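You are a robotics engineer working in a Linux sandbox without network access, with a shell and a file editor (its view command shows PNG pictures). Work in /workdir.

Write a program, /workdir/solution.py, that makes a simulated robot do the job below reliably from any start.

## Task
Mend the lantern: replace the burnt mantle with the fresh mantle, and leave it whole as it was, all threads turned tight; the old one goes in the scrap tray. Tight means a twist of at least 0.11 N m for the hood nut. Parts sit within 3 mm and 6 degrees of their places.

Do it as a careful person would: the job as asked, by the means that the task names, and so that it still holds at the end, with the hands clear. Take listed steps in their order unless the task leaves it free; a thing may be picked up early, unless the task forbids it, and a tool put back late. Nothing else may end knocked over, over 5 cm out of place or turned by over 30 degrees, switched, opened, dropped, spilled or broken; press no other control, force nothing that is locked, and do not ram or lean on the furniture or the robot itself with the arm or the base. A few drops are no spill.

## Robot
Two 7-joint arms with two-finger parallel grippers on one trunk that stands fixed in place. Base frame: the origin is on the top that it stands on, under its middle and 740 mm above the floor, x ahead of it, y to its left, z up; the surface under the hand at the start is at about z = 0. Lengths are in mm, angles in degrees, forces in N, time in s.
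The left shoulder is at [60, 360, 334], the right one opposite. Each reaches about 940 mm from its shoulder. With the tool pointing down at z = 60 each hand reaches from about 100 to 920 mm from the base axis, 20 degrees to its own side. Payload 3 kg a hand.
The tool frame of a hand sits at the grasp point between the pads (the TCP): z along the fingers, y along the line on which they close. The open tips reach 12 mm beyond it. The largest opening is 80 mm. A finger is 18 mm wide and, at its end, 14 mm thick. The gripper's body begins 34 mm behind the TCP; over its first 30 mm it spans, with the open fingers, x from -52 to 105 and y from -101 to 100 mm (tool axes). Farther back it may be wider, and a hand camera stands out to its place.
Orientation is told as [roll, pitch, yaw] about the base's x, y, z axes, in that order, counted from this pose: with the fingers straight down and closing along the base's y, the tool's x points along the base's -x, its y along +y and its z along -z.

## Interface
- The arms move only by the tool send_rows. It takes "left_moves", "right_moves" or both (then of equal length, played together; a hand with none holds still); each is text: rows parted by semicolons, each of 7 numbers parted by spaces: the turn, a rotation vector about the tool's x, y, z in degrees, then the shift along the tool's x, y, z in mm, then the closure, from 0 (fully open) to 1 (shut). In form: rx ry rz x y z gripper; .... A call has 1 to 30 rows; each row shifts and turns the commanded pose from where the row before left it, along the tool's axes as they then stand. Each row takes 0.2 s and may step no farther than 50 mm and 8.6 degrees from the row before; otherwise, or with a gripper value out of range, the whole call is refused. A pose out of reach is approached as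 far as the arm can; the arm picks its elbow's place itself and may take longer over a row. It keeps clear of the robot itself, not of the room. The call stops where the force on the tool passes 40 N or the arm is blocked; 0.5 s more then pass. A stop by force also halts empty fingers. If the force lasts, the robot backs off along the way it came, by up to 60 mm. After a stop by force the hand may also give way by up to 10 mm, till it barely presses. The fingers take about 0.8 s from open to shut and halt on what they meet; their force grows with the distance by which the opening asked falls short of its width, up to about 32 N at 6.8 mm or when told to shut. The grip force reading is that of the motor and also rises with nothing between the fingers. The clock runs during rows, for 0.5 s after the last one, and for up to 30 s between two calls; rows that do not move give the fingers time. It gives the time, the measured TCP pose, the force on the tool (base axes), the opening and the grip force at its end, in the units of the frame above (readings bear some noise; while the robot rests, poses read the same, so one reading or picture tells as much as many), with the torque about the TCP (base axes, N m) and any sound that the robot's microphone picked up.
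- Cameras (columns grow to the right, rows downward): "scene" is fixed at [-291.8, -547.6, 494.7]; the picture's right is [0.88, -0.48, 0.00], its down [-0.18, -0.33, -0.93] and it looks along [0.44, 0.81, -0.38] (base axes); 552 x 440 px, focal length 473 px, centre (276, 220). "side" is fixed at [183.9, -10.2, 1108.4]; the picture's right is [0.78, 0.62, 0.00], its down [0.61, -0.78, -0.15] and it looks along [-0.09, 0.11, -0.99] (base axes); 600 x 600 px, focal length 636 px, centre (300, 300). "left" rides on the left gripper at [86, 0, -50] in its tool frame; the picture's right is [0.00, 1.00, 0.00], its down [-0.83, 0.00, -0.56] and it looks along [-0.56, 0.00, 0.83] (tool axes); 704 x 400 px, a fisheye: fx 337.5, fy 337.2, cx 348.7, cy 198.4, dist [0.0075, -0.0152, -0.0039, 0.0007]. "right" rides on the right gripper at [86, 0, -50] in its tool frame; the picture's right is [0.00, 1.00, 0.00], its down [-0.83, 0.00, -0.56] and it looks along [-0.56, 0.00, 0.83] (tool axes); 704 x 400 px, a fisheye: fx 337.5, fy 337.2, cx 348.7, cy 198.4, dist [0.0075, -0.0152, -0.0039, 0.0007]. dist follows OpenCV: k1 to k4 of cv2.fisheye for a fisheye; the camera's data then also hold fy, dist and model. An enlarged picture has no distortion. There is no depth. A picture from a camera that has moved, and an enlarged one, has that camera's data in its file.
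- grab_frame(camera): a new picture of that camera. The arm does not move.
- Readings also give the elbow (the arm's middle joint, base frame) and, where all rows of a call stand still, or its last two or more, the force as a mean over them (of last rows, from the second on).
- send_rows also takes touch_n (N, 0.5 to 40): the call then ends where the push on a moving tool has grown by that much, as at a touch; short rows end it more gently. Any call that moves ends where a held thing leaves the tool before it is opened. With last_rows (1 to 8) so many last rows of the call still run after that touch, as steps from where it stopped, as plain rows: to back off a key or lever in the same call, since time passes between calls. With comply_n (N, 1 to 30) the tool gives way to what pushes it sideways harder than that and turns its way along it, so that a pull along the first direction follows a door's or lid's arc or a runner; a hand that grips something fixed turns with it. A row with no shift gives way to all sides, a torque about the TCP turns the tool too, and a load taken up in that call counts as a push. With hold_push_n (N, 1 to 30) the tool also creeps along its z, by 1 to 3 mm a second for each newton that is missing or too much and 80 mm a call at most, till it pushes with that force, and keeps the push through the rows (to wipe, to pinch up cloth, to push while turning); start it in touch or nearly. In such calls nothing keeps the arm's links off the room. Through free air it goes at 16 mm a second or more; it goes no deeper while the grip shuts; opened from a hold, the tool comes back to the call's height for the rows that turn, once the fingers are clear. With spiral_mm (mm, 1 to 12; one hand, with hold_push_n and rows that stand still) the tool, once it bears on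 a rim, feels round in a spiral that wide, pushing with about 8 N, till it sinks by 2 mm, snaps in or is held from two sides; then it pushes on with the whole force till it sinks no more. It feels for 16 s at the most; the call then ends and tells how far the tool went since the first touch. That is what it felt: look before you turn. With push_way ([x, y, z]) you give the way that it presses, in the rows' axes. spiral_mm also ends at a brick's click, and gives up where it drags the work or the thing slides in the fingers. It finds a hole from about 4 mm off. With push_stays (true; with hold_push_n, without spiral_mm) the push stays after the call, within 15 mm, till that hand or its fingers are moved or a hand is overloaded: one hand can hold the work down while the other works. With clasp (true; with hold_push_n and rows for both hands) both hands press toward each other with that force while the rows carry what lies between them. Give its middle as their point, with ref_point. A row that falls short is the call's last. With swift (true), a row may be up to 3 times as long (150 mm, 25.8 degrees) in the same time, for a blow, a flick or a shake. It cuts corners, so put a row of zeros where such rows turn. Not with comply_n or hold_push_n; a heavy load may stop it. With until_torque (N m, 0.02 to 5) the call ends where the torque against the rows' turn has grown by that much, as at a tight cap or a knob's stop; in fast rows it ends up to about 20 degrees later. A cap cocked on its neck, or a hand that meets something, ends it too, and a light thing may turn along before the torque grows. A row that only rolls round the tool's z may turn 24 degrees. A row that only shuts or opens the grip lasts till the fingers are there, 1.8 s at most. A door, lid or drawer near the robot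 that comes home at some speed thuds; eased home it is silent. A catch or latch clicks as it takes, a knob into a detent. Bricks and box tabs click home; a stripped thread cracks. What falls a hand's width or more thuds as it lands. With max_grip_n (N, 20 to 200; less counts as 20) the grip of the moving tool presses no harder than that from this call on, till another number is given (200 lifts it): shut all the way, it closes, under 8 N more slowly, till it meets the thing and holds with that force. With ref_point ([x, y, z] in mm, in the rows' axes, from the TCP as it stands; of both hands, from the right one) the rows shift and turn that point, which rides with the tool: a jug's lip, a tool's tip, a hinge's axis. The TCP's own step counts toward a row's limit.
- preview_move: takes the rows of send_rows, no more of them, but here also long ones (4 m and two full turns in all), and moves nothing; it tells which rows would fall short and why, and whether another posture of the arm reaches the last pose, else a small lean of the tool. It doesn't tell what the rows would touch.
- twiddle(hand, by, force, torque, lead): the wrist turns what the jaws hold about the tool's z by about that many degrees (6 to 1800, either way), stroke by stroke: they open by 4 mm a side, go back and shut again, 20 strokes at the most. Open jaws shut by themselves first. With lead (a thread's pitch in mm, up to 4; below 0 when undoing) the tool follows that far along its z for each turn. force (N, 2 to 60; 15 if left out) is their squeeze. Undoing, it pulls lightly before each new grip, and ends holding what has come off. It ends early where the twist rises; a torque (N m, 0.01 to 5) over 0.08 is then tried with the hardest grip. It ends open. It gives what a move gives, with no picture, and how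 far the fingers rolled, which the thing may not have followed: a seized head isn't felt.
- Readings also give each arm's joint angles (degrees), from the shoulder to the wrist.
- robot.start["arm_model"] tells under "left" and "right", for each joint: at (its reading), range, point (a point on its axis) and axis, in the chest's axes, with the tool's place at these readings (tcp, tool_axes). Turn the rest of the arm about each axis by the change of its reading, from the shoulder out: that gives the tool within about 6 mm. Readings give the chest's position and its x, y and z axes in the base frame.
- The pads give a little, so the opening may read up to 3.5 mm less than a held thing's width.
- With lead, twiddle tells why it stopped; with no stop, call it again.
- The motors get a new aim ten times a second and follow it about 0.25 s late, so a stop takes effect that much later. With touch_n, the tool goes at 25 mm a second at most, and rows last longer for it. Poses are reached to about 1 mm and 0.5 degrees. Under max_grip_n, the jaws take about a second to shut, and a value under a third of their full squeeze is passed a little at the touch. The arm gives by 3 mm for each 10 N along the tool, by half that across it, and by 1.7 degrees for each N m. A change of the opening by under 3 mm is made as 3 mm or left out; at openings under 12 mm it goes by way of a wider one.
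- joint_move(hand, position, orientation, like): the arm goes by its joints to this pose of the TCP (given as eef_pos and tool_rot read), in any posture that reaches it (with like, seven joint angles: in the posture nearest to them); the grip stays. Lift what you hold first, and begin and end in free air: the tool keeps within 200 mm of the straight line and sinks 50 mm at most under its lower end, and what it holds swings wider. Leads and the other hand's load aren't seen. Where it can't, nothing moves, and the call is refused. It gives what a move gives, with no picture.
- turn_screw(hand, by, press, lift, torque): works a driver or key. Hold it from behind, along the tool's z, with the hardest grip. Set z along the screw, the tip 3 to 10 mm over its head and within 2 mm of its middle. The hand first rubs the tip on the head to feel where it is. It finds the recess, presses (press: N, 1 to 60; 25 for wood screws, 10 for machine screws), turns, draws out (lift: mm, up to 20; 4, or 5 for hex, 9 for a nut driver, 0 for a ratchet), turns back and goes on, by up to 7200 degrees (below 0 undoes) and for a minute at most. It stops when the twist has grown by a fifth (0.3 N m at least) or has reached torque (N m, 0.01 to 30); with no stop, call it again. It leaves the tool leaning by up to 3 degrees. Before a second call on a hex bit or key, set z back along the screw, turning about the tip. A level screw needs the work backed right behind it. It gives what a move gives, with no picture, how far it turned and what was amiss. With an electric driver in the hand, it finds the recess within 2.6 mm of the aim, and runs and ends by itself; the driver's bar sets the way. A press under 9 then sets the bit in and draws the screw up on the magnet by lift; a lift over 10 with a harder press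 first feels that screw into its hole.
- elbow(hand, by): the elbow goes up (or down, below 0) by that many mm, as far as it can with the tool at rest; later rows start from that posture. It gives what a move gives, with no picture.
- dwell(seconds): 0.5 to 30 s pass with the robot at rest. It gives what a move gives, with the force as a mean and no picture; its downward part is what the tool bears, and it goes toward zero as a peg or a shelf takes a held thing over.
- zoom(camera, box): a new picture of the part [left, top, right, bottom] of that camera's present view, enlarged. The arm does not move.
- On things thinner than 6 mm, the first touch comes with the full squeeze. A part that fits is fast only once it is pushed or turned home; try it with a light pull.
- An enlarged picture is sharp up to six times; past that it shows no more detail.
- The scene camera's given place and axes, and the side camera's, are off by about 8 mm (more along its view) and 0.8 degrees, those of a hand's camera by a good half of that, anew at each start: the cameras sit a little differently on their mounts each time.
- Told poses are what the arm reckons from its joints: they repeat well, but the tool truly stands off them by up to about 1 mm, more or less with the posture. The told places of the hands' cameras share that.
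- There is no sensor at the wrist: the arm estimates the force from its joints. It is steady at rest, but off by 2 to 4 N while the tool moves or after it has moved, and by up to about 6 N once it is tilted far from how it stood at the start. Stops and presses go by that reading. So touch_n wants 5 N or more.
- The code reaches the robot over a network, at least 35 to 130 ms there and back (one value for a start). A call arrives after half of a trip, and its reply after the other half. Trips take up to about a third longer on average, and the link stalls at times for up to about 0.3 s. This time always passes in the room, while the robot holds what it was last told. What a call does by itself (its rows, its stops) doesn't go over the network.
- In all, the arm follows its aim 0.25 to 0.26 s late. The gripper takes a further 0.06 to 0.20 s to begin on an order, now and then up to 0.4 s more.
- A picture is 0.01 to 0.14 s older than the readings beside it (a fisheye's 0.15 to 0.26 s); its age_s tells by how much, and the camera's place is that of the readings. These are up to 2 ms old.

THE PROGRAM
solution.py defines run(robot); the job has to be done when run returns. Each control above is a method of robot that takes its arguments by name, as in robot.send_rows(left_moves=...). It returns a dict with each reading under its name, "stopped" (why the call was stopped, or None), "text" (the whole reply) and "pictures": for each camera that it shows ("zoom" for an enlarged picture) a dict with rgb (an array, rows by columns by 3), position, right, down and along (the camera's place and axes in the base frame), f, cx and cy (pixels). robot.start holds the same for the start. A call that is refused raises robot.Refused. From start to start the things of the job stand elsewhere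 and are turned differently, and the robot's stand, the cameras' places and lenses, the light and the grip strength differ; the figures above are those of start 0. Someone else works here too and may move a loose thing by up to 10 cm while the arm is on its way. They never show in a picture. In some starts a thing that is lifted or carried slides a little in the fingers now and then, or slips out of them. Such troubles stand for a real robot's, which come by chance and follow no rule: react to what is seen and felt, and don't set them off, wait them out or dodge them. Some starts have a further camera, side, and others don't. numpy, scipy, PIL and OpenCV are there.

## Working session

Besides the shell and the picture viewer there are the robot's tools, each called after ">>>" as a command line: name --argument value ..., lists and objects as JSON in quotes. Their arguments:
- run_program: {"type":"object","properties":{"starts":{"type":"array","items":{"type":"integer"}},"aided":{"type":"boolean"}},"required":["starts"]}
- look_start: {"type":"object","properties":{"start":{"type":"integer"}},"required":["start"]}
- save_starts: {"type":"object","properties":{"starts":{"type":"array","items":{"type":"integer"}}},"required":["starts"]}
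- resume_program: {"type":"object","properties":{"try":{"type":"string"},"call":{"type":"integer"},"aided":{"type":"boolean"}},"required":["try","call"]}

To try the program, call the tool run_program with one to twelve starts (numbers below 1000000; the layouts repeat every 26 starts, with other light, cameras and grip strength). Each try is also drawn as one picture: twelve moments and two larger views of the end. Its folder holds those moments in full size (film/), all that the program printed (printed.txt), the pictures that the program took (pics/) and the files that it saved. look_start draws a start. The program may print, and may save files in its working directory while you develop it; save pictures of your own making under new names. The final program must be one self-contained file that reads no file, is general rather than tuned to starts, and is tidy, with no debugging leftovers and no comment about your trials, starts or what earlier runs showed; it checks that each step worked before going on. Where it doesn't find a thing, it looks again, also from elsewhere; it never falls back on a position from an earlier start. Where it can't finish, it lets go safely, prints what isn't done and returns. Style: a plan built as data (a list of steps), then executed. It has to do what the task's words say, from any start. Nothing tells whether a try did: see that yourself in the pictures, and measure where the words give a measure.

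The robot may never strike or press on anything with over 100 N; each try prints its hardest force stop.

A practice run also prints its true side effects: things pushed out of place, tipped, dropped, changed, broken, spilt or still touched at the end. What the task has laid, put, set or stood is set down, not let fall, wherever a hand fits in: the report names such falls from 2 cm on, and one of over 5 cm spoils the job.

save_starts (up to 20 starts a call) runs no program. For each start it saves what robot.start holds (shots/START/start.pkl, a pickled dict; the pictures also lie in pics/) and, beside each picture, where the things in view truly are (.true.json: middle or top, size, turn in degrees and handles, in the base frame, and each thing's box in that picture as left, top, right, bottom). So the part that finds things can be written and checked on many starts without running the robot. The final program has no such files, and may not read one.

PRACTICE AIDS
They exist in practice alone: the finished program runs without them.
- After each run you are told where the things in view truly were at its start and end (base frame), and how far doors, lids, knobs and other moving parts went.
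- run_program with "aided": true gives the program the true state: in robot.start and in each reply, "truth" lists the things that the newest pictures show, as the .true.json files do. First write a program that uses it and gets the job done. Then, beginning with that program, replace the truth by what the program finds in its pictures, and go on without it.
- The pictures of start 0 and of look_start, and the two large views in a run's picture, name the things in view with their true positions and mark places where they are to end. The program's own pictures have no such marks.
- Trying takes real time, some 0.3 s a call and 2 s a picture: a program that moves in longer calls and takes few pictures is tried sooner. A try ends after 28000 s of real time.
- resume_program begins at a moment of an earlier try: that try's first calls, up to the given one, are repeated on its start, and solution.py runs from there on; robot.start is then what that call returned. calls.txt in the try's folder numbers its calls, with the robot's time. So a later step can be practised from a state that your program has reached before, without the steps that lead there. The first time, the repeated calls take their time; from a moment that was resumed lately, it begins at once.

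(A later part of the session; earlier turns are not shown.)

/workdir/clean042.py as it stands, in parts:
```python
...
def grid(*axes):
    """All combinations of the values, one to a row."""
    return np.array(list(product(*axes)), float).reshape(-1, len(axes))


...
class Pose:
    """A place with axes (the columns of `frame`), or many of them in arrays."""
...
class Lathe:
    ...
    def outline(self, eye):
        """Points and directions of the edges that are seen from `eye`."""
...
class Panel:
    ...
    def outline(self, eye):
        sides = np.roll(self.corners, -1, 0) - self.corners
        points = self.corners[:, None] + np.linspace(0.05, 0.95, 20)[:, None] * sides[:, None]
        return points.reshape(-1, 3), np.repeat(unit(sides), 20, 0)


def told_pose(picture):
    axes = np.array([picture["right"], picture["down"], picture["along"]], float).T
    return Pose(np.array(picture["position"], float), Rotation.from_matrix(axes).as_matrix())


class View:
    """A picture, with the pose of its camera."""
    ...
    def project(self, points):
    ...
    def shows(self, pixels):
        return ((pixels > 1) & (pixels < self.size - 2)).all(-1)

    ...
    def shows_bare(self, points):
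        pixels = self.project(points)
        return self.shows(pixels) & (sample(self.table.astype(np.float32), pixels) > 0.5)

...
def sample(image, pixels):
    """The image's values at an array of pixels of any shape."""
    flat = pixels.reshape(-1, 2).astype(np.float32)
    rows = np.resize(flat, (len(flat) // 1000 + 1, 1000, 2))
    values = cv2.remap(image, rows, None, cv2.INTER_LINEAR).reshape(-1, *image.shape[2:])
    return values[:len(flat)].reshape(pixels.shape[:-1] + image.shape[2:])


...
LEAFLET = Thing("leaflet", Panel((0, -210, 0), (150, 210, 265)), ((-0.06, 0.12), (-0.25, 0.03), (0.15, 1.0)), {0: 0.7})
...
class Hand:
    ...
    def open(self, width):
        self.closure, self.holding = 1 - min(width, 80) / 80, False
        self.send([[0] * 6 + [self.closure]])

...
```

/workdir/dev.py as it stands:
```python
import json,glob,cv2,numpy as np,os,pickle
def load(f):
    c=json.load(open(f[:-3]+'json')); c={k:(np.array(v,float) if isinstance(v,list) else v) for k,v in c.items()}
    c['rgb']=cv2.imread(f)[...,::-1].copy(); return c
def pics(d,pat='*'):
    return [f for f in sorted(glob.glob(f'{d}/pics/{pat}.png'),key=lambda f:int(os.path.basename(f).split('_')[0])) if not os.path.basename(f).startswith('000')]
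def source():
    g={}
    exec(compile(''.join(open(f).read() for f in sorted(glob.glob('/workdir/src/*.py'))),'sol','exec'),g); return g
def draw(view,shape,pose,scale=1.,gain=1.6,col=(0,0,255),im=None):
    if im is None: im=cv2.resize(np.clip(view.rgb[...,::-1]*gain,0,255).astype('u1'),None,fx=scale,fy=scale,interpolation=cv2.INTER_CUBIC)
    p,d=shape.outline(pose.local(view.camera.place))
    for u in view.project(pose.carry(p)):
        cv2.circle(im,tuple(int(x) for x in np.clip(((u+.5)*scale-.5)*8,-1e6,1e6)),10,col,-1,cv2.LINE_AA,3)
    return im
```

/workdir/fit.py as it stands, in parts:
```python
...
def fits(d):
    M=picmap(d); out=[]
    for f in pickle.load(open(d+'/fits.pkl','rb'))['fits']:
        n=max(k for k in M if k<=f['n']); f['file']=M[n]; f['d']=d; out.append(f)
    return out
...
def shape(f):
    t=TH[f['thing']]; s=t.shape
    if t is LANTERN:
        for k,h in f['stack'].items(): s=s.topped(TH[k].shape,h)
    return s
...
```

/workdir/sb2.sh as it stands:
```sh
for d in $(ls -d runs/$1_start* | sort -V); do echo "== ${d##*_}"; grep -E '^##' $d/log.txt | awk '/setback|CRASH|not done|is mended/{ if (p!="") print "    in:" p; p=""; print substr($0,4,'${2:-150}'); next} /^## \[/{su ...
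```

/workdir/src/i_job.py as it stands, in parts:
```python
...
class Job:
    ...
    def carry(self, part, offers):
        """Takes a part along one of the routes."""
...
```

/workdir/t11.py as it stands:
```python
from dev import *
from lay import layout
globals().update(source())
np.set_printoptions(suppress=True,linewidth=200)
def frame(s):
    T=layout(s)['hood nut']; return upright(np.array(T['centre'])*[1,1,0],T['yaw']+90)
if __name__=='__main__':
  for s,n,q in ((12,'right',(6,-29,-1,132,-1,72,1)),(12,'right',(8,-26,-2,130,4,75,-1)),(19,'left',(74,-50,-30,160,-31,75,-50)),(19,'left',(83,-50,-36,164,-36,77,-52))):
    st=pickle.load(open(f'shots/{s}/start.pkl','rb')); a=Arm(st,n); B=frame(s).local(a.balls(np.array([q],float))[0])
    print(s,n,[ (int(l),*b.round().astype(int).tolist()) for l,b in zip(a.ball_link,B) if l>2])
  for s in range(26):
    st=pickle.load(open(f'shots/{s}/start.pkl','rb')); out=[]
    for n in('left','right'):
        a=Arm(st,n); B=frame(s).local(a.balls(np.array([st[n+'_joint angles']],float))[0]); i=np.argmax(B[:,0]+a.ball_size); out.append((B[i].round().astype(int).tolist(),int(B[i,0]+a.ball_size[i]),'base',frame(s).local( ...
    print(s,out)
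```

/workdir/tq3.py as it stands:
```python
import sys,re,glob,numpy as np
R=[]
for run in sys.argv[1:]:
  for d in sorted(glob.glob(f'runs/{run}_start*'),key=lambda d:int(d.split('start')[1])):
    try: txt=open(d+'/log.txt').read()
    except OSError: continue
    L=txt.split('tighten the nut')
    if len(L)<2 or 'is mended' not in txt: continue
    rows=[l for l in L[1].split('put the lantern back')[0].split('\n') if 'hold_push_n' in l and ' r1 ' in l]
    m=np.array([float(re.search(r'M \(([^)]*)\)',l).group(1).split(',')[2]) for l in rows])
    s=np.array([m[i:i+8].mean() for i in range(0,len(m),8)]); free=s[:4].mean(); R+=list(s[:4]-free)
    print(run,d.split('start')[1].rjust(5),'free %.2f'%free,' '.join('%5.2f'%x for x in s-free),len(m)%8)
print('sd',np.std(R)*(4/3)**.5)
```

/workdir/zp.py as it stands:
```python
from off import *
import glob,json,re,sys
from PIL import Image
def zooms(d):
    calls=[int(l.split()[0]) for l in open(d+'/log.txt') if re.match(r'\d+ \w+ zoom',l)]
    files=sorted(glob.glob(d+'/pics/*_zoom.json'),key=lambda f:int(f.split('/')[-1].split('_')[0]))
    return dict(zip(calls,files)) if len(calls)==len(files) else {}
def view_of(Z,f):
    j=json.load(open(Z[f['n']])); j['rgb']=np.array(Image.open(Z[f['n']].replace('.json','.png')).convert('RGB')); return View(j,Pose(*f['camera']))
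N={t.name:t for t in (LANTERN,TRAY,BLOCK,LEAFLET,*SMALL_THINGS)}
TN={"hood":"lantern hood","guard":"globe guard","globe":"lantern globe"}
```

>>> run_program --starts '[2607,2605,2612,2613,2614,2615,2616,2617,2618,2619,2620,2621]' --aided true

```text
start 2607: the program ran to its end; ended at 1191 s after 761 calls; force stops 0; side effects: none; picture: runs/045_start2607/film.png
truly, at the start (base frame, mm): fresh mantle middle [90.0, 174.0, 19.0], turned -29.0 degrees; lantern globe middle [190.0, 150.0, 157.0], turned -90.0 degrees; globe guard middle [190.0, 150.0, 158.0], turned -90.0 degrees; lantern hood middle [190.0, 150.0, 198.0], turned -90.0 degrees; hood nut middle [190.0, 150.0, 216.0], turned -90.0 degrees; burnt mantle middle [190.0, 150.0, 159.0], turned -90.0 degrees; scrap tray inside top [207.0, -72.0, 4.0], turned -54.0 degrees; leaflet middle [458.0, 515.0, 133.0], turned -97.0 degrees
truly, at the end (base frame, mm): fresh mantle middle [191.0, 152.0, 159.0], turned 56.0 degrees; lantern globe middle [191.0, 152.0, 157.0], turned -99.0 degrees; globe guard middle [190.0, 151.0, 158.0], turned -88.0 degrees; lantern hood middle [190.0, 151.0, 198.0], turned -92.0 degrees; hood nut middle [191.0, 152.0, 216.0], turned -52.0 degrees; burnt mantle middle [220.0, -90.0, 23.0], turned -100.0 degrees; scrap tray inside top [207.0, -72.0, 4.0], turned -54.0 degrees
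setbacks 2 ## [761 t1191 r33] the lantern is mended

start 2605: the program ran to its end; ended at 1134 s after 748 calls; force stops 0; side effects: none; picture: runs/045_start2605/film.png
truly, at the start (base frame, mm): fresh mantle middle [217.0, -249.0, 19.0], turned -59.0 degrees; lantern globe middle [160.0, -100.0, 157.0], turned 90.0 degrees; globe guard middle [160.0, -100.0, 158.0], turned 90.0 degrees; lantern hood middle [160.0, -100.0, 198.0], turned 90.0 degrees; hood nut middle [160.0, -100.0, 216.0], turned 90.0 degrees; scrap tray inside top [164.0, 156.0, 4.0], turned 64.0 degrees
truly, at the end (base frame, mm): fresh mantle middle [158.0, -105.0, 159.0], turned -58.0 degrees; lantern globe middle [158.0, -104.0, 157.0], turned 96.0 degrees; globe guard middle [159.0, -105.0, 158.0], turned 95.0 degrees; lantern hood middle [158.0, -105.0, 198.0], turned 90.0 degrees; hood nut middle [158.0, -105.0, 216.0], turned -172.0 degrees; burnt mantle middle [165.0, 155.0, 23.0], turned 19.0 degrees; scrap tray inside top [164.0, 156.0, 4.0], turned 64.0 degrees
setbacks 1 ## [748 t1134 r31] the lantern is mended

start 2612: the program ran to its end; ended at 1200 s after 775 calls; force stops 0; side effects: none; picture: runs/045_start2612/film.png
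truly, at the start (base frame, mm): fresh mantle middle [153.0, 254.0, 19.0], turned -5.0 degrees; lantern globe middle [140.0, 0.0, 157.0], turned -90.0 degrees; globe guard middle [140.0, 0.0, 158.0], turned -90.0 degrees; lantern hood middle [140.0, 0.0, 198.0], turned -90.0 degrees; hood nut middle [140.0, 0.0, 216.0], turned -90.0 degrees; burnt mantle middle [140.0, 0.0, 159.0], turned -90.0 degrees; scrap tray inside top [20.0, -195.0, 4.0], turned -110.0 degrees; leaflet middle [552.0, 199.0, 133.0], turned -91.0 degrees
truly, at the end (base frame, mm): fresh mantle middle [143.0, 0.0, 159.0], turned 61.0 degrees; lantern globe middle [142.0, 1.0, 157.0], turned -88.0 degrees; globe guard middle [142.0, 0.0, 158.0], turned -87.0 degrees; lantern hood middle [143.0, 0.0, 198.0], turned -92.0 degrees; hood nut middle [143.0, 0.0, 216.0], turned -76.0 degrees; burnt mantle middle [19.0, -195.0, 23.0], turned 13.0 degrees; scrap tray inside top [20.0, -195.0, 4.0], turned -110.0 degrees
setbacks 1 ## [775 t1200 r31] the lantern is mended

start 2613: the program ran to its end; ended at 1108 s after 766 calls; force stops 0; side effects: none; picture: runs/045_start2613/film.png
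truly, at the start (base frame, mm): fresh mantle middle [289.0, 180.0, 19.0], turned 94.0 degrees; lantern globe middle [190.0, 50.0, 157.0], turned -90.0 degrees; globe guard middle [190.0, 50.0, 158.0], turned -90.0 degrees; lantern hood middle [190.0, 50.0, 198.0], turned -90.0 degrees; hood nut middle [190.0, 50.0, 216.0], turned -90.0 degrees; burnt mantle middle [190.0, 50.0, 159.0], turned -90.0 degrees; scrap tray inside top [281.0, -178.0, 4.0], turned -106.0 degrees; leaflet middle [580.0, 280.0, 133.0], turned -96.0 degrees
truly, at the end (base frame, mm): fresh mantle middle [192.0, 54.0, 159.0], turned -69.0 degrees; lantern globe middle [192.0, 52.0, 157.0], turned -88.0 degrees; globe guard middle [192.0, 54.0, 158.0], turned -90.0 degrees; lantern hood middle [192.0, 54.0, 198.0], turned -91.0 degrees; hood nut middle [192.0, 53.0, 216.0], turned -90.0 degrees; burnt mantle middle [292.0, -181.0, 23.0], turned -69.0 degrees; scrap tray inside top [281.0, -178.0, 4.0], turned -106.0 degrees
setbacks 1 ## [766 t1108 r29] the lantern is mended

start 2614: the program ran to its end; ended at 94 s after 44 calls; force stops 0; side effects: none; picture: runs/045_start2614/film.png
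truly, at the start (base frame, mm): fresh mantle middle [243.0, -217.0, 19.0], turned -72.0 degrees; lantern globe middle [160.0, 0.0, 157.0], turned 90.0 degrees; globe guard middle [160.0, 0.0, 158.0], turned 90.0 degrees; lantern hood middle [160.0, 0.0, 198.0], turned 90.0 degrees; hood nut middle [160.0, 0.0, 216.0], turned 90.0 degrees; burnt mantle middle [160.0, 0.0, 159.0], turned 90.0 degrees; scrap tray inside top [185.0, 201.0, 4.0], turned 104.0 degrees
truly, at the end (base frame, mm): fresh mantle middle [243.0, -217.0, 19.0], turned -72.0 degrees; lantern globe middle [160.0, 0.0, 157.0], turned 90.0 degrees; globe guard middle [160.0, 0.0, 158.0], turned 90.0 degrees; lantern hood middle [160.0, 0.0, 198.0], turned 90.0 degrees; hood nut middle [160.0, 0.0, 216.0], turned 90.0 degrees; burnt mantle middle [160.0, 0.0, 159.0], turned 90.0 degrees; scrap tray inside top [185.0, 201.0, 4.0], turned 104.0 degrees
setbacks 7 ## [44 t91 r3] not done: calibrate the left camera; calibrate the right camera; find the other things; clear the way for the fresh mantle; unscrew the

start 2615: the program ran to its end; ended at 1076 s after 709 calls; force stops 0; side effects: none; picture: runs/045_start2615/film.png
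truly, at the start (base frame, mm): fresh mantle middle [232.0, 66.0, 19.0], turned -45.0 degrees; lantern globe middle [190.0, -50.0, 157.0], turned -90.0 degrees; globe guard middle [190.0, -50.0, 158.0], turned -90.0 degrees; lantern hood middle [190.0, -50.0, 198.0], turned -90.0 degrees; hood nut middle [190.0, -50.0, 216.0], turned -90.0 degrees; burnt mantle middle [190.0, -50.0, 159.0], turned -90.0 degrees; scrap tray inside top [265.0, -231.0, 4.0], turned -99.0 degrees; leaflet middle [551.0, 234.0, 133.0], turned -82.0 degrees
truly, at the end (base frame, mm): fresh mantle middle [169.0, -57.0, 159.0], turned -37.0 degrees; lantern globe middle [168.0, -58.0, 157.0], turned -107.0 degrees; globe guard middle [169.0, -56.0, 158.0], turned -112.0 degrees; lantern hood middle [169.0, -56.0, 198.0], turned -99.0 degrees; hood nut middle [169.0, -56.0, 216.0], turned -65.0 degrees; burnt mantle middle [275.0, -233.0, 23.0], turned -119.0 degrees; scrap tray inside top [265.0, -231.0, 4.0], turned -99.0 degrees
setbacks 0 ## [709 t1076 r30] the lantern is mended

start 2616: the program ran to its end; ended at 1140 s after 762 calls; force stops 0; side effects: none; picture: runs/045_start2616/film.png
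truly, at the start (base frame, mm): fresh mantle middle [188.0, 304.0, 19.0], turned -175.0 degrees; lantern globe middle [190.0, 150.0, 157.0], turned -90.0 degrees; globe guard middle [190.0, 150.0, 158.0], turned -90.0 degrees; lantern hood middle [190.0, 150.0, 198.0], turned -90.0 degrees; hood nut middle [190.0, 150.0, 216.0], turned -90.0 degrees; burnt mantle middle [190.0, 150.0, 159.0], turned -90.0 degrees; scrap tray inside top [171.0, -72.0, 4.0], turned -119.0 degrees; leaflet middle [445.0, 446.0, 133.0], turned -98.0 degrees
truly, at the end (base frame, mm): fresh mantle middle [192.0, 151.0, 159.0], turned 123.0 degrees; lantern globe middle [193.0, 150.0, 157.0], turned -91.0 degrees; globe guard middle [192.0, 151.0, 158.0], turned -90.0 degrees; lantern hood middle [192.0, 151.0, 198.0], turned -88.0 degrees; hood nut middle [192.0, 150.0, 216.0], turned -72.0 degrees; burnt mantle middle [171.0, -72.0, 23.0], turned -69.0 degrees; scrap tray inside top [171.0, -72.0, 4.0], turned -119.0 degrees
setbacks 0 ## [762 t1140 r31] the lantern is mended

start 2617: the program ran to its end; ended at 1007 s after 712 calls; force stops 1, the hardest at 40 N; side effects: none; picture: runs/045_start2617/film.png
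truly, at the start (base frame, mm): fresh mantle middle [209.0, 302.0, 19.0], turned -16.0 degrees; lantern globe middle [190.0, 50.0, 157.0], turned -90.0 degrees; globe guard middle [190.0, 50.0, 158.0], turned -90.0 degrees; lantern hood middle [190.0, 50.0, 198.0], turned -90.0 degrees; hood nut middle [190.0, 50.0, 216.0], turned -90.0 degrees; burnt mantle middle [190.0, 50.0, 159.0], turned -90.0 degrees; scrap tray inside top [211.0, -204.0, 4.0], turned -65.0 degrees; leaflet middle [540.0, 210.0, 133.0], turned -81.0 degrees
truly, at the end (base frame, mm): fresh mantle middle [190.0, 56.0, 159.0], turned 37.0 degrees; lantern globe middle [192.0, 56.0, 157.0], turned -81.0 degrees; globe guard middle [190.0, 56.0, 158.0], turned -88.0 degrees; lantern hood middle [190.0, 56.0, 198.0], turned -89.0 degrees; hood nut middle [191.0, 55.0, 216.0], turned 3.0 degrees; burnt mantle middle [226.0, -198.0, 23.0], turned -113.0 degrees; scrap tray inside top [211.0, -204.0, 4.0], turned -65.0 degrees
setbacks 2 ## [712 t1008 r29] the lantern is mended

start 2618: the program ran to its end; ended at 1178 s after 846 calls; force stops 0; side effects: none; picture: runs/045_start2618/film.png
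truly, at the start (base frame, mm): fresh mantle middle [299.0, 343.0, 19.0], turned 46.0 degrees; lantern globe middle [240.0, 200.0, 157.0], turned -90.0 degrees; globe guard middle [240.0, 200.0, 158.0], turned -90.0 degrees; lantern hood middle [240.0, 200.0, 198.0], turned -90.0 degrees; hood nut middle [240.0, 200.0, 216.0], turned -90.0 degrees; burnt mantle middle [240.0, 200.0, 159.0], turned -90.0 degrees; scrap tray inside top [143.0, -46.0, 4.0], turned -54.0 degrees; leaflet middle [440.0, 604.0, 133.0], turned -101.0 degrees
truly, at the end (base frame, mm): fresh mantle middle [241.0, 203.0, 159.0], turned -148.0 degrees; lantern globe middle [241.0, 203.0, 157.0], turned -91.0 degrees; globe guard middle [241.0, 203.0, 158.0], turned -89.0 degrees; lantern hood middle [241.0, 203.0, 198.0], turned -167.0 degrees; hood nut middle [241.0, 203.0, 216.0], turned -62.0 degrees; scrap tray inside top [143.0, -46.0, 4.0], turned -54.0 degrees
setbacks 1 ## [846 t1178 r33] the lantern is mended

start 2619: the program ran to its end; ended at 1084 s after 739 calls; force stops 1, the hardest at 40 N; side effects: none; picture: runs/045_start2619/film.png
truly, at the start (base frame, mm): fresh mantle middle [164.0, 35.0, 12.0], turned -34.0 degrees; lantern globe middle [254.0, 170.0, 157.0], turned 45.0 degrees; globe guard middle [254.0, 170.0, 158.0], turned 45.0 degrees; lantern hood middle [254.0, 170.0, 198.0], turned 45.0 degrees; hood nut middle [254.0, 170.0, 216.0], turned 45.0 degrees; burnt mantle middle [254.0, 170.0, 159.0], turned 45.0 degrees; scrap tray inside top [409.0, 302.0, 4.0], turned 34.0 degrees
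truly, at the end (base frame, mm): fresh mantle middle [254.0, 174.0, 159.0], turned -158.0 degrees; lantern globe middle [255.0, 174.0, 157.0], turned 45.0 degrees; globe guard middle [254.0, 173.0, 158.0], turned 46.0 degrees; lantern hood middle [255.0, 173.0, 198.0], turned 46.0 degrees; hood nut middle [254.0, 173.0, 216.0], turned 88.0 degrees; burnt mantle middle [417.0, 290.0, 23.0], turned 18.0 degrees; scrap tray inside top [409.0, 302.0, 4.0], turned 34.0 degrees
setbacks 1 ## [739 t1084 r30] the lantern is mended

start 2620: the program ran to its end; ended at 1124 s after 761 calls; force stops 0; side effects: none; picture: runs/045_start2620/film.png
truly, at the start (base frame, mm): fresh mantle middle [163.0, 80.0, 19.0], turned 17.0 degrees; lantern globe middle [240.0, -150.0, 157.0], turned -90.0 degrees; globe guard middle [240.0, -150.0, 158.0], turned -90.0 degrees; lantern hood middle [240.0, -150.0, 198.0], turned -90.0 degrees; hood nut middle [240.0, -150.0, 216.0], turned -90.0 degrees; burnt mantle middle [240.0, -150.0, 159.0], turned -90.0 degrees; scrap tray inside top [262.0, -330.0, 4.0], turned -120.0 degrees; leaflet middle [581.0, 114.0, 133.0], turned -85.0 degrees
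truly, at the end (base frame, mm): fresh mantle middle [239.0, -154.0, 159.0], turned -154.0 degrees; lantern globe middle [238.0, -154.0, 157.0], turned -89.0 degrees; globe guard middle [238.0, -154.0, 158.0], turned -90.0 degrees; lantern hood middle [238.0, -154.0, 198.0], turned -64.0 degrees; hood nut middle [239.0, -153.0, 216.0], turned -55.0 degrees; burnt mantle middle [272.0, -335.0, 23.0], turned -149.0 degrees; scrap tray inside top [262.0, -330.0, 4.0], turned -120.0 degrees
setbacks 2 ## [761 t1124 r30] the lantern is mended

start 2621: the program ran to its end; ended at 1057 s after 744 calls; force stops 0; side effects: none; picture: runs/045_start2621/film.png
truly, at the start (base frame, mm): fresh mantle middle [230.0, 273.0, 19.0], turned -39.0 degrees; lantern globe middle [190.0, 150.0, 157.0], turned -90.0 degrees; globe guard middle [190.0, 150.0, 158.0], turned -90.0 degrees; lantern hood middle [190.0, 150.0, 198.0], turned -90.0 degrees; hood nut middle [190.0, 150.0, 216.0], turned -90.0 degrees; burnt mantle middle [190.0, 150.0, 159.0], turned -90.0 degrees; scrap tray inside top [161.0, -97.0, 4.0], turned -58.0 degrees; leaflet middle [468.0, 426.0, 133.0], turned -95.0 degrees
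truly, at the end (base frame, mm): fresh mantle middle [190.0, 152.0, 159.0], turned -66.0 degrees; lantern globe middle [191.0, 152.0, 157.0], turned -91.0 degrees; globe guard middle [191.0, 151.0, 158.0], turned -90.0 degrees; lantern hood middle [192.0, 152.0, 198.0], turned -90.0 degrees; hood nut middle [191.0, 152.0, 216.0], turned -83.0 degrees; burnt mantle middle [176.0, -89.0, 23.0], turned -97.0 degrees; scrap tray inside top [161.0, -97.0, 4.0], turned -58.0 degrees
setbacks 1 ## [744 t1056 r27] the lantern is mended
```

```bash
cd /workdir; ./sb2.sh 045 170; grep -h "twist rose" runs/045_start*/log.txt | awk '{print $(NF-2)}' | xargs; python3 tq3.py 045; grep -v ' zoom ' runs/045_start2614/log.txt | cut -c1-220 | tail -50
```

```text
== start2605
    in: put the burnt mantle in the scrap tray
[364 t564 r16]   setback: the scrap tray is not where it was expected
    in: withdraw the hands
[748 t1134 r31] the lantern is mended
== start2607
    in: take off the globe
[353 t582 r17]   setback: the right arm stopped: stopped in row 10 (right hand): the held thing left the tool; the commanded pose is now the measured one
    in: put on the nut
[486 t850 r23]   setback: the right arm stopped: stopped in row 5 (right hand): the held thing left the tool; the commanded pose is now the measured one
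    in: withdraw the hands
[761 t1191 r33] the lantern is mended
== start2612
    in: put on the fresh mantle
[427 t684 r17]   setback: the fingers met something on their way to the fresh mantle
    in: withdraw the hands
[775 t1200 r31] the lantern is mended
== start2613
    in: put on the fresh mantle
[400 t591 r15]   setback: the fresh mantle is not where it was expected
    in: withdraw the hands
[766 t1108 r29] the lantern is mended
== start2614
    in: calibrate the left camera
[44 t91 r3]   setback: the right arm finds no way to its rest
[44 t91 r3]   setback: the right arm finds no way to its rest
[44 t91 r3]   setback: the right arm finds no way to its rest
[44 t91 r3]   setback: the right arm finds no way to its rest
[44 t91 r3]   setback: the right arm finds no way to its rest
[44 t91 r3]   setback: the right arm finds no way to its rest
[44 t91 r3]   setback: the right arm finds no way to its rest
[44 t91 r3] not done: calibrate the left camera; calibrate the right camera; find the other things; clear the way for the fresh mantle; unscrew the nut; take off the nut;
== start2615
    in: withdraw the hands
[709 t1076 r30] the lantern is mended
== start2616
    in: withdraw the hands
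[762 t1140 r31] the lantern is mended
== start2617
    in: take off the hood
[311 t445 r13]   setback: the right arm stopped: stopped in row 1 (right hand): the force on the tool passed its limit at 40 N (the readings are from after the stop); the
    in: put on the fresh mantle
[382 t568 r17]   setback: the fingers met something on their way to the fresh mantle
    in: withdraw the hands
[712 t1008 r29] the lantern is mended
== start2618
    in: put on the fresh mantle
[396 t604 r17]   setback: the fresh mantle is not where it was expected
    in: withdraw the hands
[846 t1178 r33] the lantern is mended
== start2619
    in: clear the way for the fresh mantle
[115 t204 r6]   setback: the right arm stopped: stopped in row 20 (right hand): the force on the tool passed its limit at 40 N (the readings are from after the stop); the
    in: withdraw the hands
[739 t1084 r30] the lantern is mended
== start2620
    in: put on the fresh mantle
[393 t604 r17]   setback: the fresh mantle is not where it was expected
    in: put on the hood
[489 t786 r21]   setback: the left arm stopped: stopped in row 5 (left hand): the held thing left the tool; the commanded pose is now the measured one
    in: withdraw the hands
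[761 t1124 r30] the lantern is mended
== start2621
    in: put on the fresh mantle
[393 t592 r15]   setback: the fresh mantle is not seen in its place
    in: withdraw the hands
[744 t1056 r27] the lantern is mended
0.11 0.16 0.22 0.28 0.12 0.15 0.16 0.21 0.19 0.18 0.23
045  2605 free -0.02  0.00  0.02  0.00 -0.03  0.01  0.00  0.21  0.12 0
045  2607 free -0.05  0.05 -0.02 -0.00 -0.02 -0.03  0.01  0.09  0.15  0.14 0
045  2612 free 0.00  0.01 -0.01  0.01 -0.01 -0.02 -0.01  0.14  0.21 0
045  2613 free 0.03  0.10 -0.03  0.03 -0.10  0.00  0.05  0.06  0.25  0.27 0
045  2615 free 0.09 -0.06  0.01 -0.01  0.05  0.02  0.09  0.11  0.18  0.13 0
045  2616 free -0.02 -0.02  0.02 -0.00  0.01 -0.00  0.03  0.12  0.15 0
045  2617 free -0.15  0.04 -0.01 -0.00 -0.03 -0.10  0.02  0.17  0.15 0
045  2618 free 0.12 -0.00 -0.04  0.05 -0.01 -0.05  0.06 -0.02  0.20  0.21 0
045  2619 free -0.10  0.07 -0.01 -0.04 -0.01  0.05 -0.00  0.02  0.16  0.18 0
045  2620 free -0.05  0.01 -0.01 -0.03  0.03 -0.04  0.02  0.15  0.16 0
045  2621 free -0.05  0.06  0.00 -0.06 -0.00 -0.05 -0.04  0.10  0.14  0.23 0
sd 0.041039118902615704
7 right send_ t36 r4 {'touch_n': 7} (459.2,-359.5,393.7) h180 t0 F (1.6,-0.5,1.5) M (0.15,0.14,0.16) w80.2 q (-1,-29,1,138,0,70,-0) 
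8 left send_ t40 r16  (184.2,154.9,744.8) h121 t6 F (-0.2,1.1,1.1) M (-0.16,-0.07,0.02) w80.2 q (27,-29,15,78,7,136,-14) 
9 left joint t41 r1  (185.3,154.9,804.1) h121 t6 F (1.2,0.6,0.2) M (-0.27,0.10,0.00) w80.2 q (57,-12,1,48,0,150,-0) 
10 right send_ t45 r17  (184.9,-156.0,744.4) h239 t6 F (-0.3,0.0,1.4) M (0.01,-0.02,-0.03) w80.2 q (21,-30,17,78,9,136,-17) 
11 right joint t47 r1  (185.0,-155.8,804.2) h239 t6 F (-1.4,-1.2,0.0) M (0.19,-0.04,-0.04) w80.2 q (55,-12,2,49,1,150,-1) 
## [11 t47 r0] look over the table
12 left joint t50 r1  (185.0,155.3,804.5) h186 t6 F (0.7,1.7,0.8) M (-0.31,0.04,-0.15) w80.2 q (52,-12,4,48,1,150,63) 
13 left grab_frame 
   fit 14 lantern foot (162.7,-3.1,-0.2) ax (0.00,0.00,1.00) yaw9 moved (0.8,-1.0,0.2) score 0.38 
   fit 15 leaflet foot (154.9,639.2,-0.6) ax (0.00,0.00,1.00) yaw-89 moved (0.1,-0.2,-0.0) score 0.23 
   fit 16 leaflet foot (124.0,638.1,0.5) ax (0.00,0.00,1.00) yaw-89 moved (-2.2,0.7,0.3) score 0.22 
   fit 17 leaflet foot (167.4,640.0,-1.1) ax (0.00,0.00,1.00) yaw-89 moved (-0.6,-1.4,-0.2) score 0.22 
   fit 18 scrap tray foot (188.3,198.2,-0.0) ax (0.00,0.00,1.00) yaw104 moved (-0.4,0.4,0.2) score 0.51 
   fit 19 mantle block foot (173.3,-204.1,0.6) ax (0.00,0.00,1.00) yaw0 moved (-0.1,0.8,0.6) score 0.58 
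20 left joint t68 r1  (184.6,155.1,804.2) h57 t6 F (1.1,1.3,1.4) M (-0.32,-0.18,0.01) w80.2 q (62,-12,-2,48,-1,150,-64) 
21 left grab_frame 
   fit 22 leaflet foot (-94.3,-253.7,2.4) ax (0.00,0.00,1.00) yaw176 moved (-2.4,-0.4,-0.7) score 0.53 
   fit 23 leaflet foot (-95.9,-262.9,0.6) ax (0.00,0.00,1.00) yaw176 moved (0.2,0.7,0.2) score 0.60 
24 left joint t74 r1  (184.8,155.2,804.3) h122 t6 F (1.0,1.6,1.5) M (-0.27,0.15,-0.09) w80.2 q (56,-12,2,48,0,150,-0) 
25 left grab_frame 
   fit 26 leaflet foot (-91.9,-264.9,0.8) ax (0.00,0.00,1.00) yaw176 moved (-0.1,0.0,0.1) score 0.49 
   fit 27 leaflet foot (-91.1,-256.6,2.2) ax (0.00,0.00,1.00) yaw175 moved (-0.4,0.5,-0.6) score 0.43 
   fit 28 leaflet foot (-91.1,-264.9,1.0) ax (0.00,0.00,1.00) yaw176 moved (0.2,0.2,0.2) score 0.49 
29 right joint t79 r1  (185.0,-155.5,803.8) h174 t6 F (-0.2,-0.2,2.1) M (0.12,-0.08,-0.03) w80.2 q (51,-12,4,48,1,150,63) 
30 right grab_frame 
   fit 31 leaflet foot (150.7,-659.8,-0.4) ax (0.00,0.00,1.00) yaw92 moved (1.5,4.4,-0.3) score 0.27 
   fit 32 leaflet foot (170.4,-659.7,-0.6) ax (0.00,0.00,1.00) yaw92 moved (0.1,1.2,-0.2) score 0.25 
   fit 33 leaflet foot (158.2,-645.2,0.3) ax (0.00,0.00,1.00) yaw90 moved (1.1,-1.2,0.1) score 0.18 
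34 right joint t85 r1  (185.0,-155.6,804.5) h303 t6 F (-1.1,-0.4,0.7) M (0.09,-0.22,0.11) w80.2 q (61,-12,-2,48,-0,150,-64) 
35 right grab_frame 
   fit 36 leaflet foot (-85.6,-253.5,0.0) ax (0.00,0.00,1.00) yaw177 moved (0.3,1.4,-0.6) score 0.49 
   fit 37 leaflet foot (-84.8,-243.2,0.3) ax (0.00,0.00,1.00) yaw177 moved (0.2,-0.6,0.0) score 0.57 
   fit 38 leaflet foot (-84.7,-243.6,0.6) ax (0.00,0.00,1.00) yaw177 moved (0.0,0.6,0.1) score 0.55 
   fit 39 leaflet foot (-77.3,-126.9,0.5) ax (0.00,0.00,1.00) yaw176 moved (-0.5,1.0,-0.6) score 0.37 
40 right joint t91 r1  (184.9,-154.9,804.0) h238 t6 F (-0.1,0.4,0.7) M (0.01,0.03,0.07) w80.2 q (55,-12,2,48,1,150,-1) 
41 right grab_frame 
   fit 42 leaflet foot (-174.9,-82.4,-0.5) ax (0.00,0.00,1.00) yaw156 moved (-0.5,1.0,-0.3) score 0.23 
   fit 43 leaflet foot (-201.0,-65.5,-0.7) ax (0.00,0.00,1.00) yaw155 moved (-0.7,-0.1,0.3) score 0.28 
   fit 44 leaflet foot (-100.7,-139.4,-0.4) ax (0.00,0.00,1.00) yaw156 moved (-0.6,0.9,-0.4) score 0.27 
## hedge [('69', '179')]
## [44 t91 r3] calibrate the left camera
## [44 t91 r3]   setback: the right arm finds no way to its rest
## [44 t91 r3]   setback: the right arm finds no way to its rest
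## [44 t91 r3]   setback: the right arm finds no way to its rest
## [44 t91 r3]   setback: the right arm finds no way to its rest
## [44 t91 r3]   setback: the right arm finds no way to its rest
## [44 t91 r3]   setback: the right arm finds no way to its rest
## [44 t91 r3]   setback: the right arm finds no way to its rest
## [44 t91 r3] not done: calibrate the left camera; calibrate the right camera; find the other things; clear the way for the fresh mantle; unscrew the nut; take off the nut; take off the hood; take off the guard; take of
## world {'lantern': '(162.7,-3.1,-0.2)', 'scrap tray': '(188.3,198.2,-0.0)', 'mantle block': '(173.3,-204.1,0.6)', 'leaflet': '(-95.9,-262.9,0.6)'} {'burnt mantle': 140, 'globe': 129, 'guard': 129, 'hood': 187, 'hood nu
```

```bash
cd /workdir; cat t69.py; ls runs/045_start2614/pics | grep -v zoom | grep png; cat off.py
```

```text
from zp import *
import cv2
ims=[]
for d,ns in (('runs/041_start45',(424,429,433,441)),('runs/040_start19',(480,485)),('runs/040_start2',(125,155))):
    D=pickle.load(open(d+'/fits.pkl','rb')); Z=zooms(d)
    for n in ns:
        f=[f for f in D['fits'] if f['n']==n][0]; t=FRESH
        v=view_of(Z,f); p=Pose(*f['pose']); pts,dr=t.shape.outline(p.local(v.camera.place)); px=v.project(p.carry(pts))
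        im=v.rgb.astype(np.uint8).copy(); lo=np.maximum(px.min(0)-50,0).astype(int); hi=(px.max(0)+50).astype(int)
        k=400/max(hi-lo); cr=cv2.resize(im[lo[1]:hi[1],lo[0]:hi[0]],None,fx=k,fy=k,interpolation=cv2.INTER_CUBIC); cr=np.clip(cr*1.6,0,255).astype(np.uint8)
        for q in (px-lo+.5)*k: cv2.circle(cr,tuple(q.astype(int)),1,(255,0,0),-1)
        o=np.zeros((400,400,3),np.uint8); o[:cr.shape[0],:cr.shape[1]]=cr[:400,:400]; cv2.putText(o,f"{d[-2:]} {f['n']} {f['score']:.2f}",(5,20),0,.6,(255,255,0),2); ims.append(o)
while len(ims)%4: ims.append(np.zeros((400,400,3),np.uint8))
Image.fromarray(np.vstack([np.hstack(ims[i:i+4]) for i in range(0,len(ims),4)])).save('v/g1.png')
000_left.png
000_right.png
000_scene.png
000_side.png
020_left.png
030_left.png
035_left.png
041_right.png
047_right.png
054_right.png
from t11 import *
import time
class R:
    class Refused(Exception): pass
def offline(d):
    s=int(d.split('start')[1]); r=R(); r.start=pickle.load(open(f'shots/{s%26}/start.pkl','rb')); job=Job(r); w=job.world
    D=pickle.load(open(d+'/fits.pkl','rb')); N={t.name:t for t in (LANTERN,TRAY,BLOCK,LEAFLET,*SMALL_THINGS)}
    w.poses={N[k]:Pose(*v) for k,v in D['poses'].items()}; F=frame(s%26)
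    w.stack={N[k]:v for k,v in D['stack'].items()} if 'stack' in D else {p:p.seat for p in PARTS if p not in w.poses}
    w.hedge=[Solid(F@upright((1362,0,0)),0,3000,(1000,3000))]; w.chart(D['bare'])
    job.crew.choose_rests()
    for h in job.crew.hands: h.calibrated=True; h.readings[h.name+'_joint angles']=h.arm.rest
    return job,D
```

```bash
cd /workdir; cat > t71.py <<'EOF'
from zp import *
import cv2
d='runs/045_start2614'; ims=[]
D=pickle.load(open(d+'/fits.pkl','rb')); p=Pose(*D['poses']['leaflet'])
for n in ('020_left','030_left','035_left','041_right','047_right','054_right'):
    j=json.load(open(f'{d}/pics/{n}.json')); j['rgb']=np.array(Image.open(f'{d}/pics/{n}.png').convert('RGB')); v=View(j,told_pose(j))
    im=np.clip(v.rgb*1.4,0,255).astype(np.uint8).copy()
    for q in v.project(p.carry(LEAFLET.shape.outline(None)[0])): cv2.circle(im,tuple(q.astype(int)),2,(255,0,0),-1)
    ims.append(im)
Image.fromarray(np.vstack([np.hstack(ims[i:i+2]) for i in range(0,6,2)])).save('v/g1.png')
EOF
python3 t71.py; grep -h "fit.*leaflet" runs/04[015]_start*/log.txt | awk '{for(i=1;i<=NF;i++) if($i=="score") print $(i+1), $5, (NF>i+1?"true":"")}' | sort -rn | awk '$1>0.45' | head -70 | xargs -n 18
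```

```text
0.83 (382.0,435.2,-1.1) 0.82 (361.2,525.6,1.5) 0.81 (349.8,457.2,0.2) 0.80 (485.7,289.1,4.2) 0.79 (343.0,461.9,0.7) 0.77 (458.0,-1.5,2.3) 0.77 (438.7,193.6,11.6) 0.77 (398.2,388.6,4.6) 0.77 (369.7,431.0,7.6)
0.75 (482.8,286.2,1.8) 0.75 (-109.0,-10.5,2.2) 0.74 (457.1,201.1,2.7) 0.73 (480.7,104.7,1.3) 0.73 (454.0,201.5,1.5) 0.73 (-109.3,-12.8,2.2) 0.71 (463.2,218.9,-0.9) 0.71 (333.9,616.4,4.1) 0.70 (487.1,104.9,1.8)
0.70 (482.5,144.0,-1.5) 0.69 (344.7,381.9,0.8) 0.68 (463.0,333.9,5.5) 0.68 (461.9,6.7,0.5) 0.67 (366.6,530.3,3.7) 0.66 (466.5,205.2,-5.2) 0.66 (455.7,218.0,2.4) 0.66 (359.0,622.8,2.1) 0.65 (453.9,195.7,-1.7)
0.65 (447.8,203.0,5.3) 0.65 (-174.2,-360.5,3.6) 0.64 (486.0,289.7,3.8) 0.64 (486.0,289.7,3.8) 0.64 (486.0,289.6,3.9) 0.64 (444.6,199.5,4.4) 0.64 (343.0,628.9,4.3) 0.64 (343.0,628.9,4.3) 0.64 (343.0,628.8,4.3)
0.64 (-115.0,-5.9,1.5) 0.63 (465.2,-15.1,3.7) 0.63 (465.2,-15.1,3.7) 0.63 (465.1,-15.1,3.7) 0.63 (443.7,202.9,5.2) 0.63 (-114.6,-6.2,1.9) 0.62 (462.7,331.4,3.9) 0.62 (462.7,331.3,4.0) 0.62 (462.7,331.3,3.9)
0.62 (443.7,203.0,5.1) 0.62 (-167.0,-357.0,2.3) 0.61 (-166.1,-353.7,3.4) 0.61 (-165.7,-353.9,4.0) 0.60 (441.7,186.4,8.8) 0.60 (441.7,186.4,8.8) 0.60 (375.9,432.2,5.7) 0.60 (375.8,432.2,5.8) 0.60 (-95.9,-262.9,0.6)
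0.59 (441.8,186.3,8.7) 0.58 (463.3,-7.0,1.9) 0.57 (-84.8,-243.2,0.3) 0.56 (-171.0,-358.4,4.6) 0.56 (-170.9,-358.0,4.6) 0.56 (-123.7,-8.9,6.2) 0.55 (653.8,386.0,0.7) 0.55 (-84.7,-243.6,0.6) 0.55 (-172.2,-358.7,4.0)
0.55 (-123.6,-16.8,5.7) 0.55 (-123.6,-16.7,5.7) 0.54 (364.0,525.9,3.3) 0.54 (363.8,525.7,4.1) 0.54 (363.7,525.6,4.2) 0.53 (-94.3,-253.7,2.4) 0.52 (719.6,-20.2,0.2)
```

View /workdir/v/g1.png

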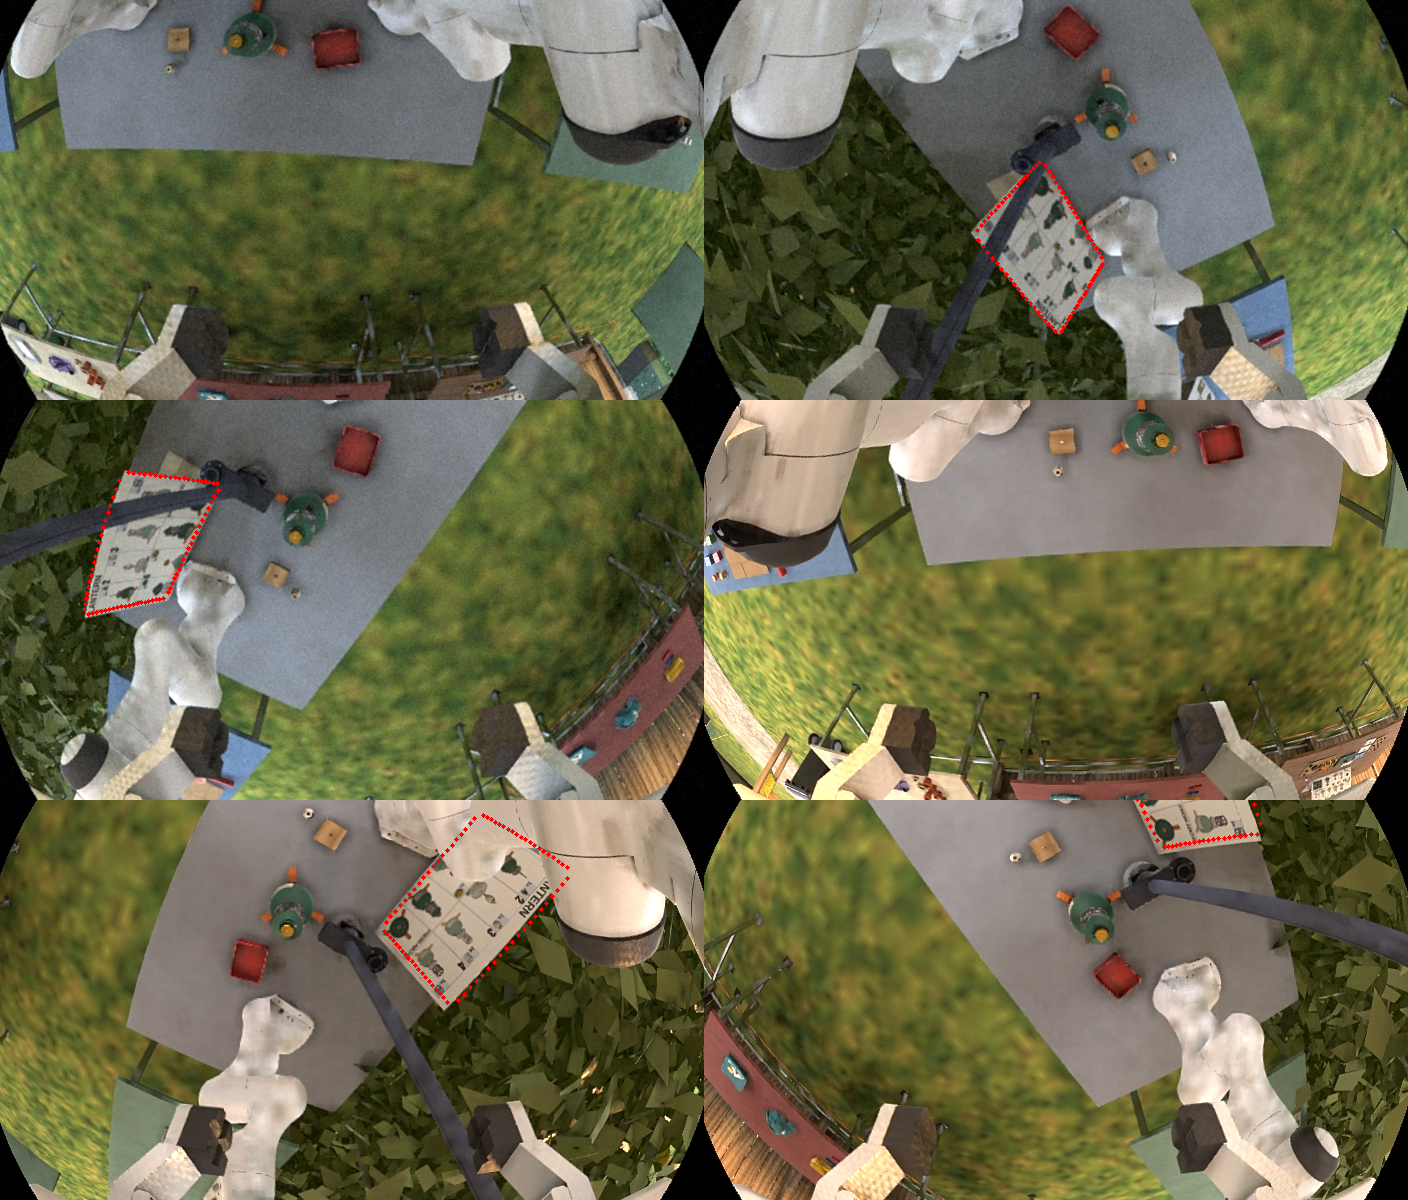

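```bash
cd /workdir; cat > t72.py <<'EOF'
from zp import *
import cv2
def views_of(d):
    fs=[f for f in sorted(glob.glob(d+'/pics/*.json')) if 'zoom' not in f and '/000_' not in f and 'true' not in f][:6]; out=[]
    for f in fs:
        j=json.load(open(f)); j['rgb']=np.array(Image.open(f.replace('.json','.png')).convert('RGB')); out.append(View(j,told_pose(j)))
    return out
if __name__=='__main__':
    V=views_of(sys.argv[1]); ims=[]
    cells = grid(range(-1100, 1101, 10), range(-1100, 1101, 10), [0]).reshape(221, 221, 3); bare=np.zeros((221,221)); fol=bare.copy(); gr=bare.copy()
    for v in V:
        im=np.clip(v.rgb*1.4,0,255).astype(np.uint8); im[v.table,2]=255; ims.append(cv2.resize(im,None,fx=.7,fy=.7))
        pixels=v.project(cells); r,b,br=np.moveaxis(sample(cv2.blur(v.colours,(5,5)),pixels),2,0); green=v.shows(pixels)&(b<-0.25)&(r<0.05)
        bare+=v.shows_bare(cells); gr+=green; fol+=green*np.clip(-4*(br+.65),-1,1)
    m=np.clip(np.dstack([fol*60,gr*40,bare*60]),0,255).astype(np.uint8)[::-1,::-1]; m2=np.dstack([(bare-gr>0)*255]*3).astype(np.uint8)[::-1,::-1]
    A=np.vstack([np.hstack(ims[i:i+2]) for i in range(0,6,2)]); B=np.vstack([cv2.resize(x,(420,420),interpolation=0) for x in (m,m2)])
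    Image.fromarray(np.hstack([A,B])).save('v/g1.png')
EOF
python3 t72.py runs/045_start2614; grep -h "## hedge" runs/04[015]_start*/log.txt | cut -d' ' -f3- | xargs; cat lay.py | head -20; grep -n "def frame" -A6 t11.py
```

```text
[(363, -0)] [(362, -0)] [(364, 0)] [(362, -0)] [(363, -0)] [(360, 135)] [(360, 0)] [(367, 0)] [(359, 180)] [(362, 180)] [(366, -46)] [(366, 180)] [(353, 135)] [(369, -0)] [(361, 0)] [(370, 180)] [(364, -0)] [(357, -0)] [(362, -0)] [(362, 0)] [(360, -0)] [(353, -0)] [(362, 135)] [(364, 0)] [(357, 180)] [(370, -0)] [(359, -0)] [(361, -0)] [(69, 179)] [(354, -0)] [(374, 0)] [(374, -0)] [(359, -0)] [(359, 135)] [(359, -0)] [(366, 0)]
import json,glob,pickle,numpy as np
def layout(s):
    T={}
    for f in sorted(glob.glob(f'/workdir/shots/{s}/pics/*.true.json')):
        for t in json.load(open(f))['things']: T[t['name']]=t
    try: T.update(json.load(open(f'/workdir/runs/018_start{s}/truth.json')))
    except Exception: pass
    return T
if __name__=='__main__':
    for s in range(26):
        T=layout(s); st=pickle.load(open(f'shots/{s}/start.pkl','rb'))
        def g(n):
            t=T.get(n)
            if not t: return '-'
            c=t.get('centre') or t['top']
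            return '(%d,%d,%d y%d t%d)'%(*c,t['yaw'],t.get('tilt',0))
        print(s,'L',g('hood nut'),'M',g('fresh mantle'),'T',g('scrap tray inside'),'B',g('mantle block'),'F',g('leaflet'),'hands',np.round(st['left_eef_pos']).astype(int),np.round(st['right_eef_pos']).astype(int))
5:def frame(s):
6-    T=layout(s)['hood nut']; return upright(np.array(T['centre'])*[1,1,0],T['yaw']+90)
7-if __name__=='__main__':
8-  for s,n,q in ((12,'right',(6,-29,-1,132,-1,72,1)),(12,'right',(8,-26,-2,130,4,75,-1)),(19,'left',(74,-50,-30,160,-31,75,-50)),(19,'left',(83,-50,-36,164,-36,77,-52))):
9-    st=pickle.load(open(f'shots/{s}/start.pkl','rb')); a=Arm(st,n); B=frame(s).local(a.balls(np.array([q],float))[0])
10-    print(s,n,[ (int(l),*b.round().astype(int).tolist()) for l,b in zip(a.ball_link,B) if l>2])
11-  for s in range(26):
```

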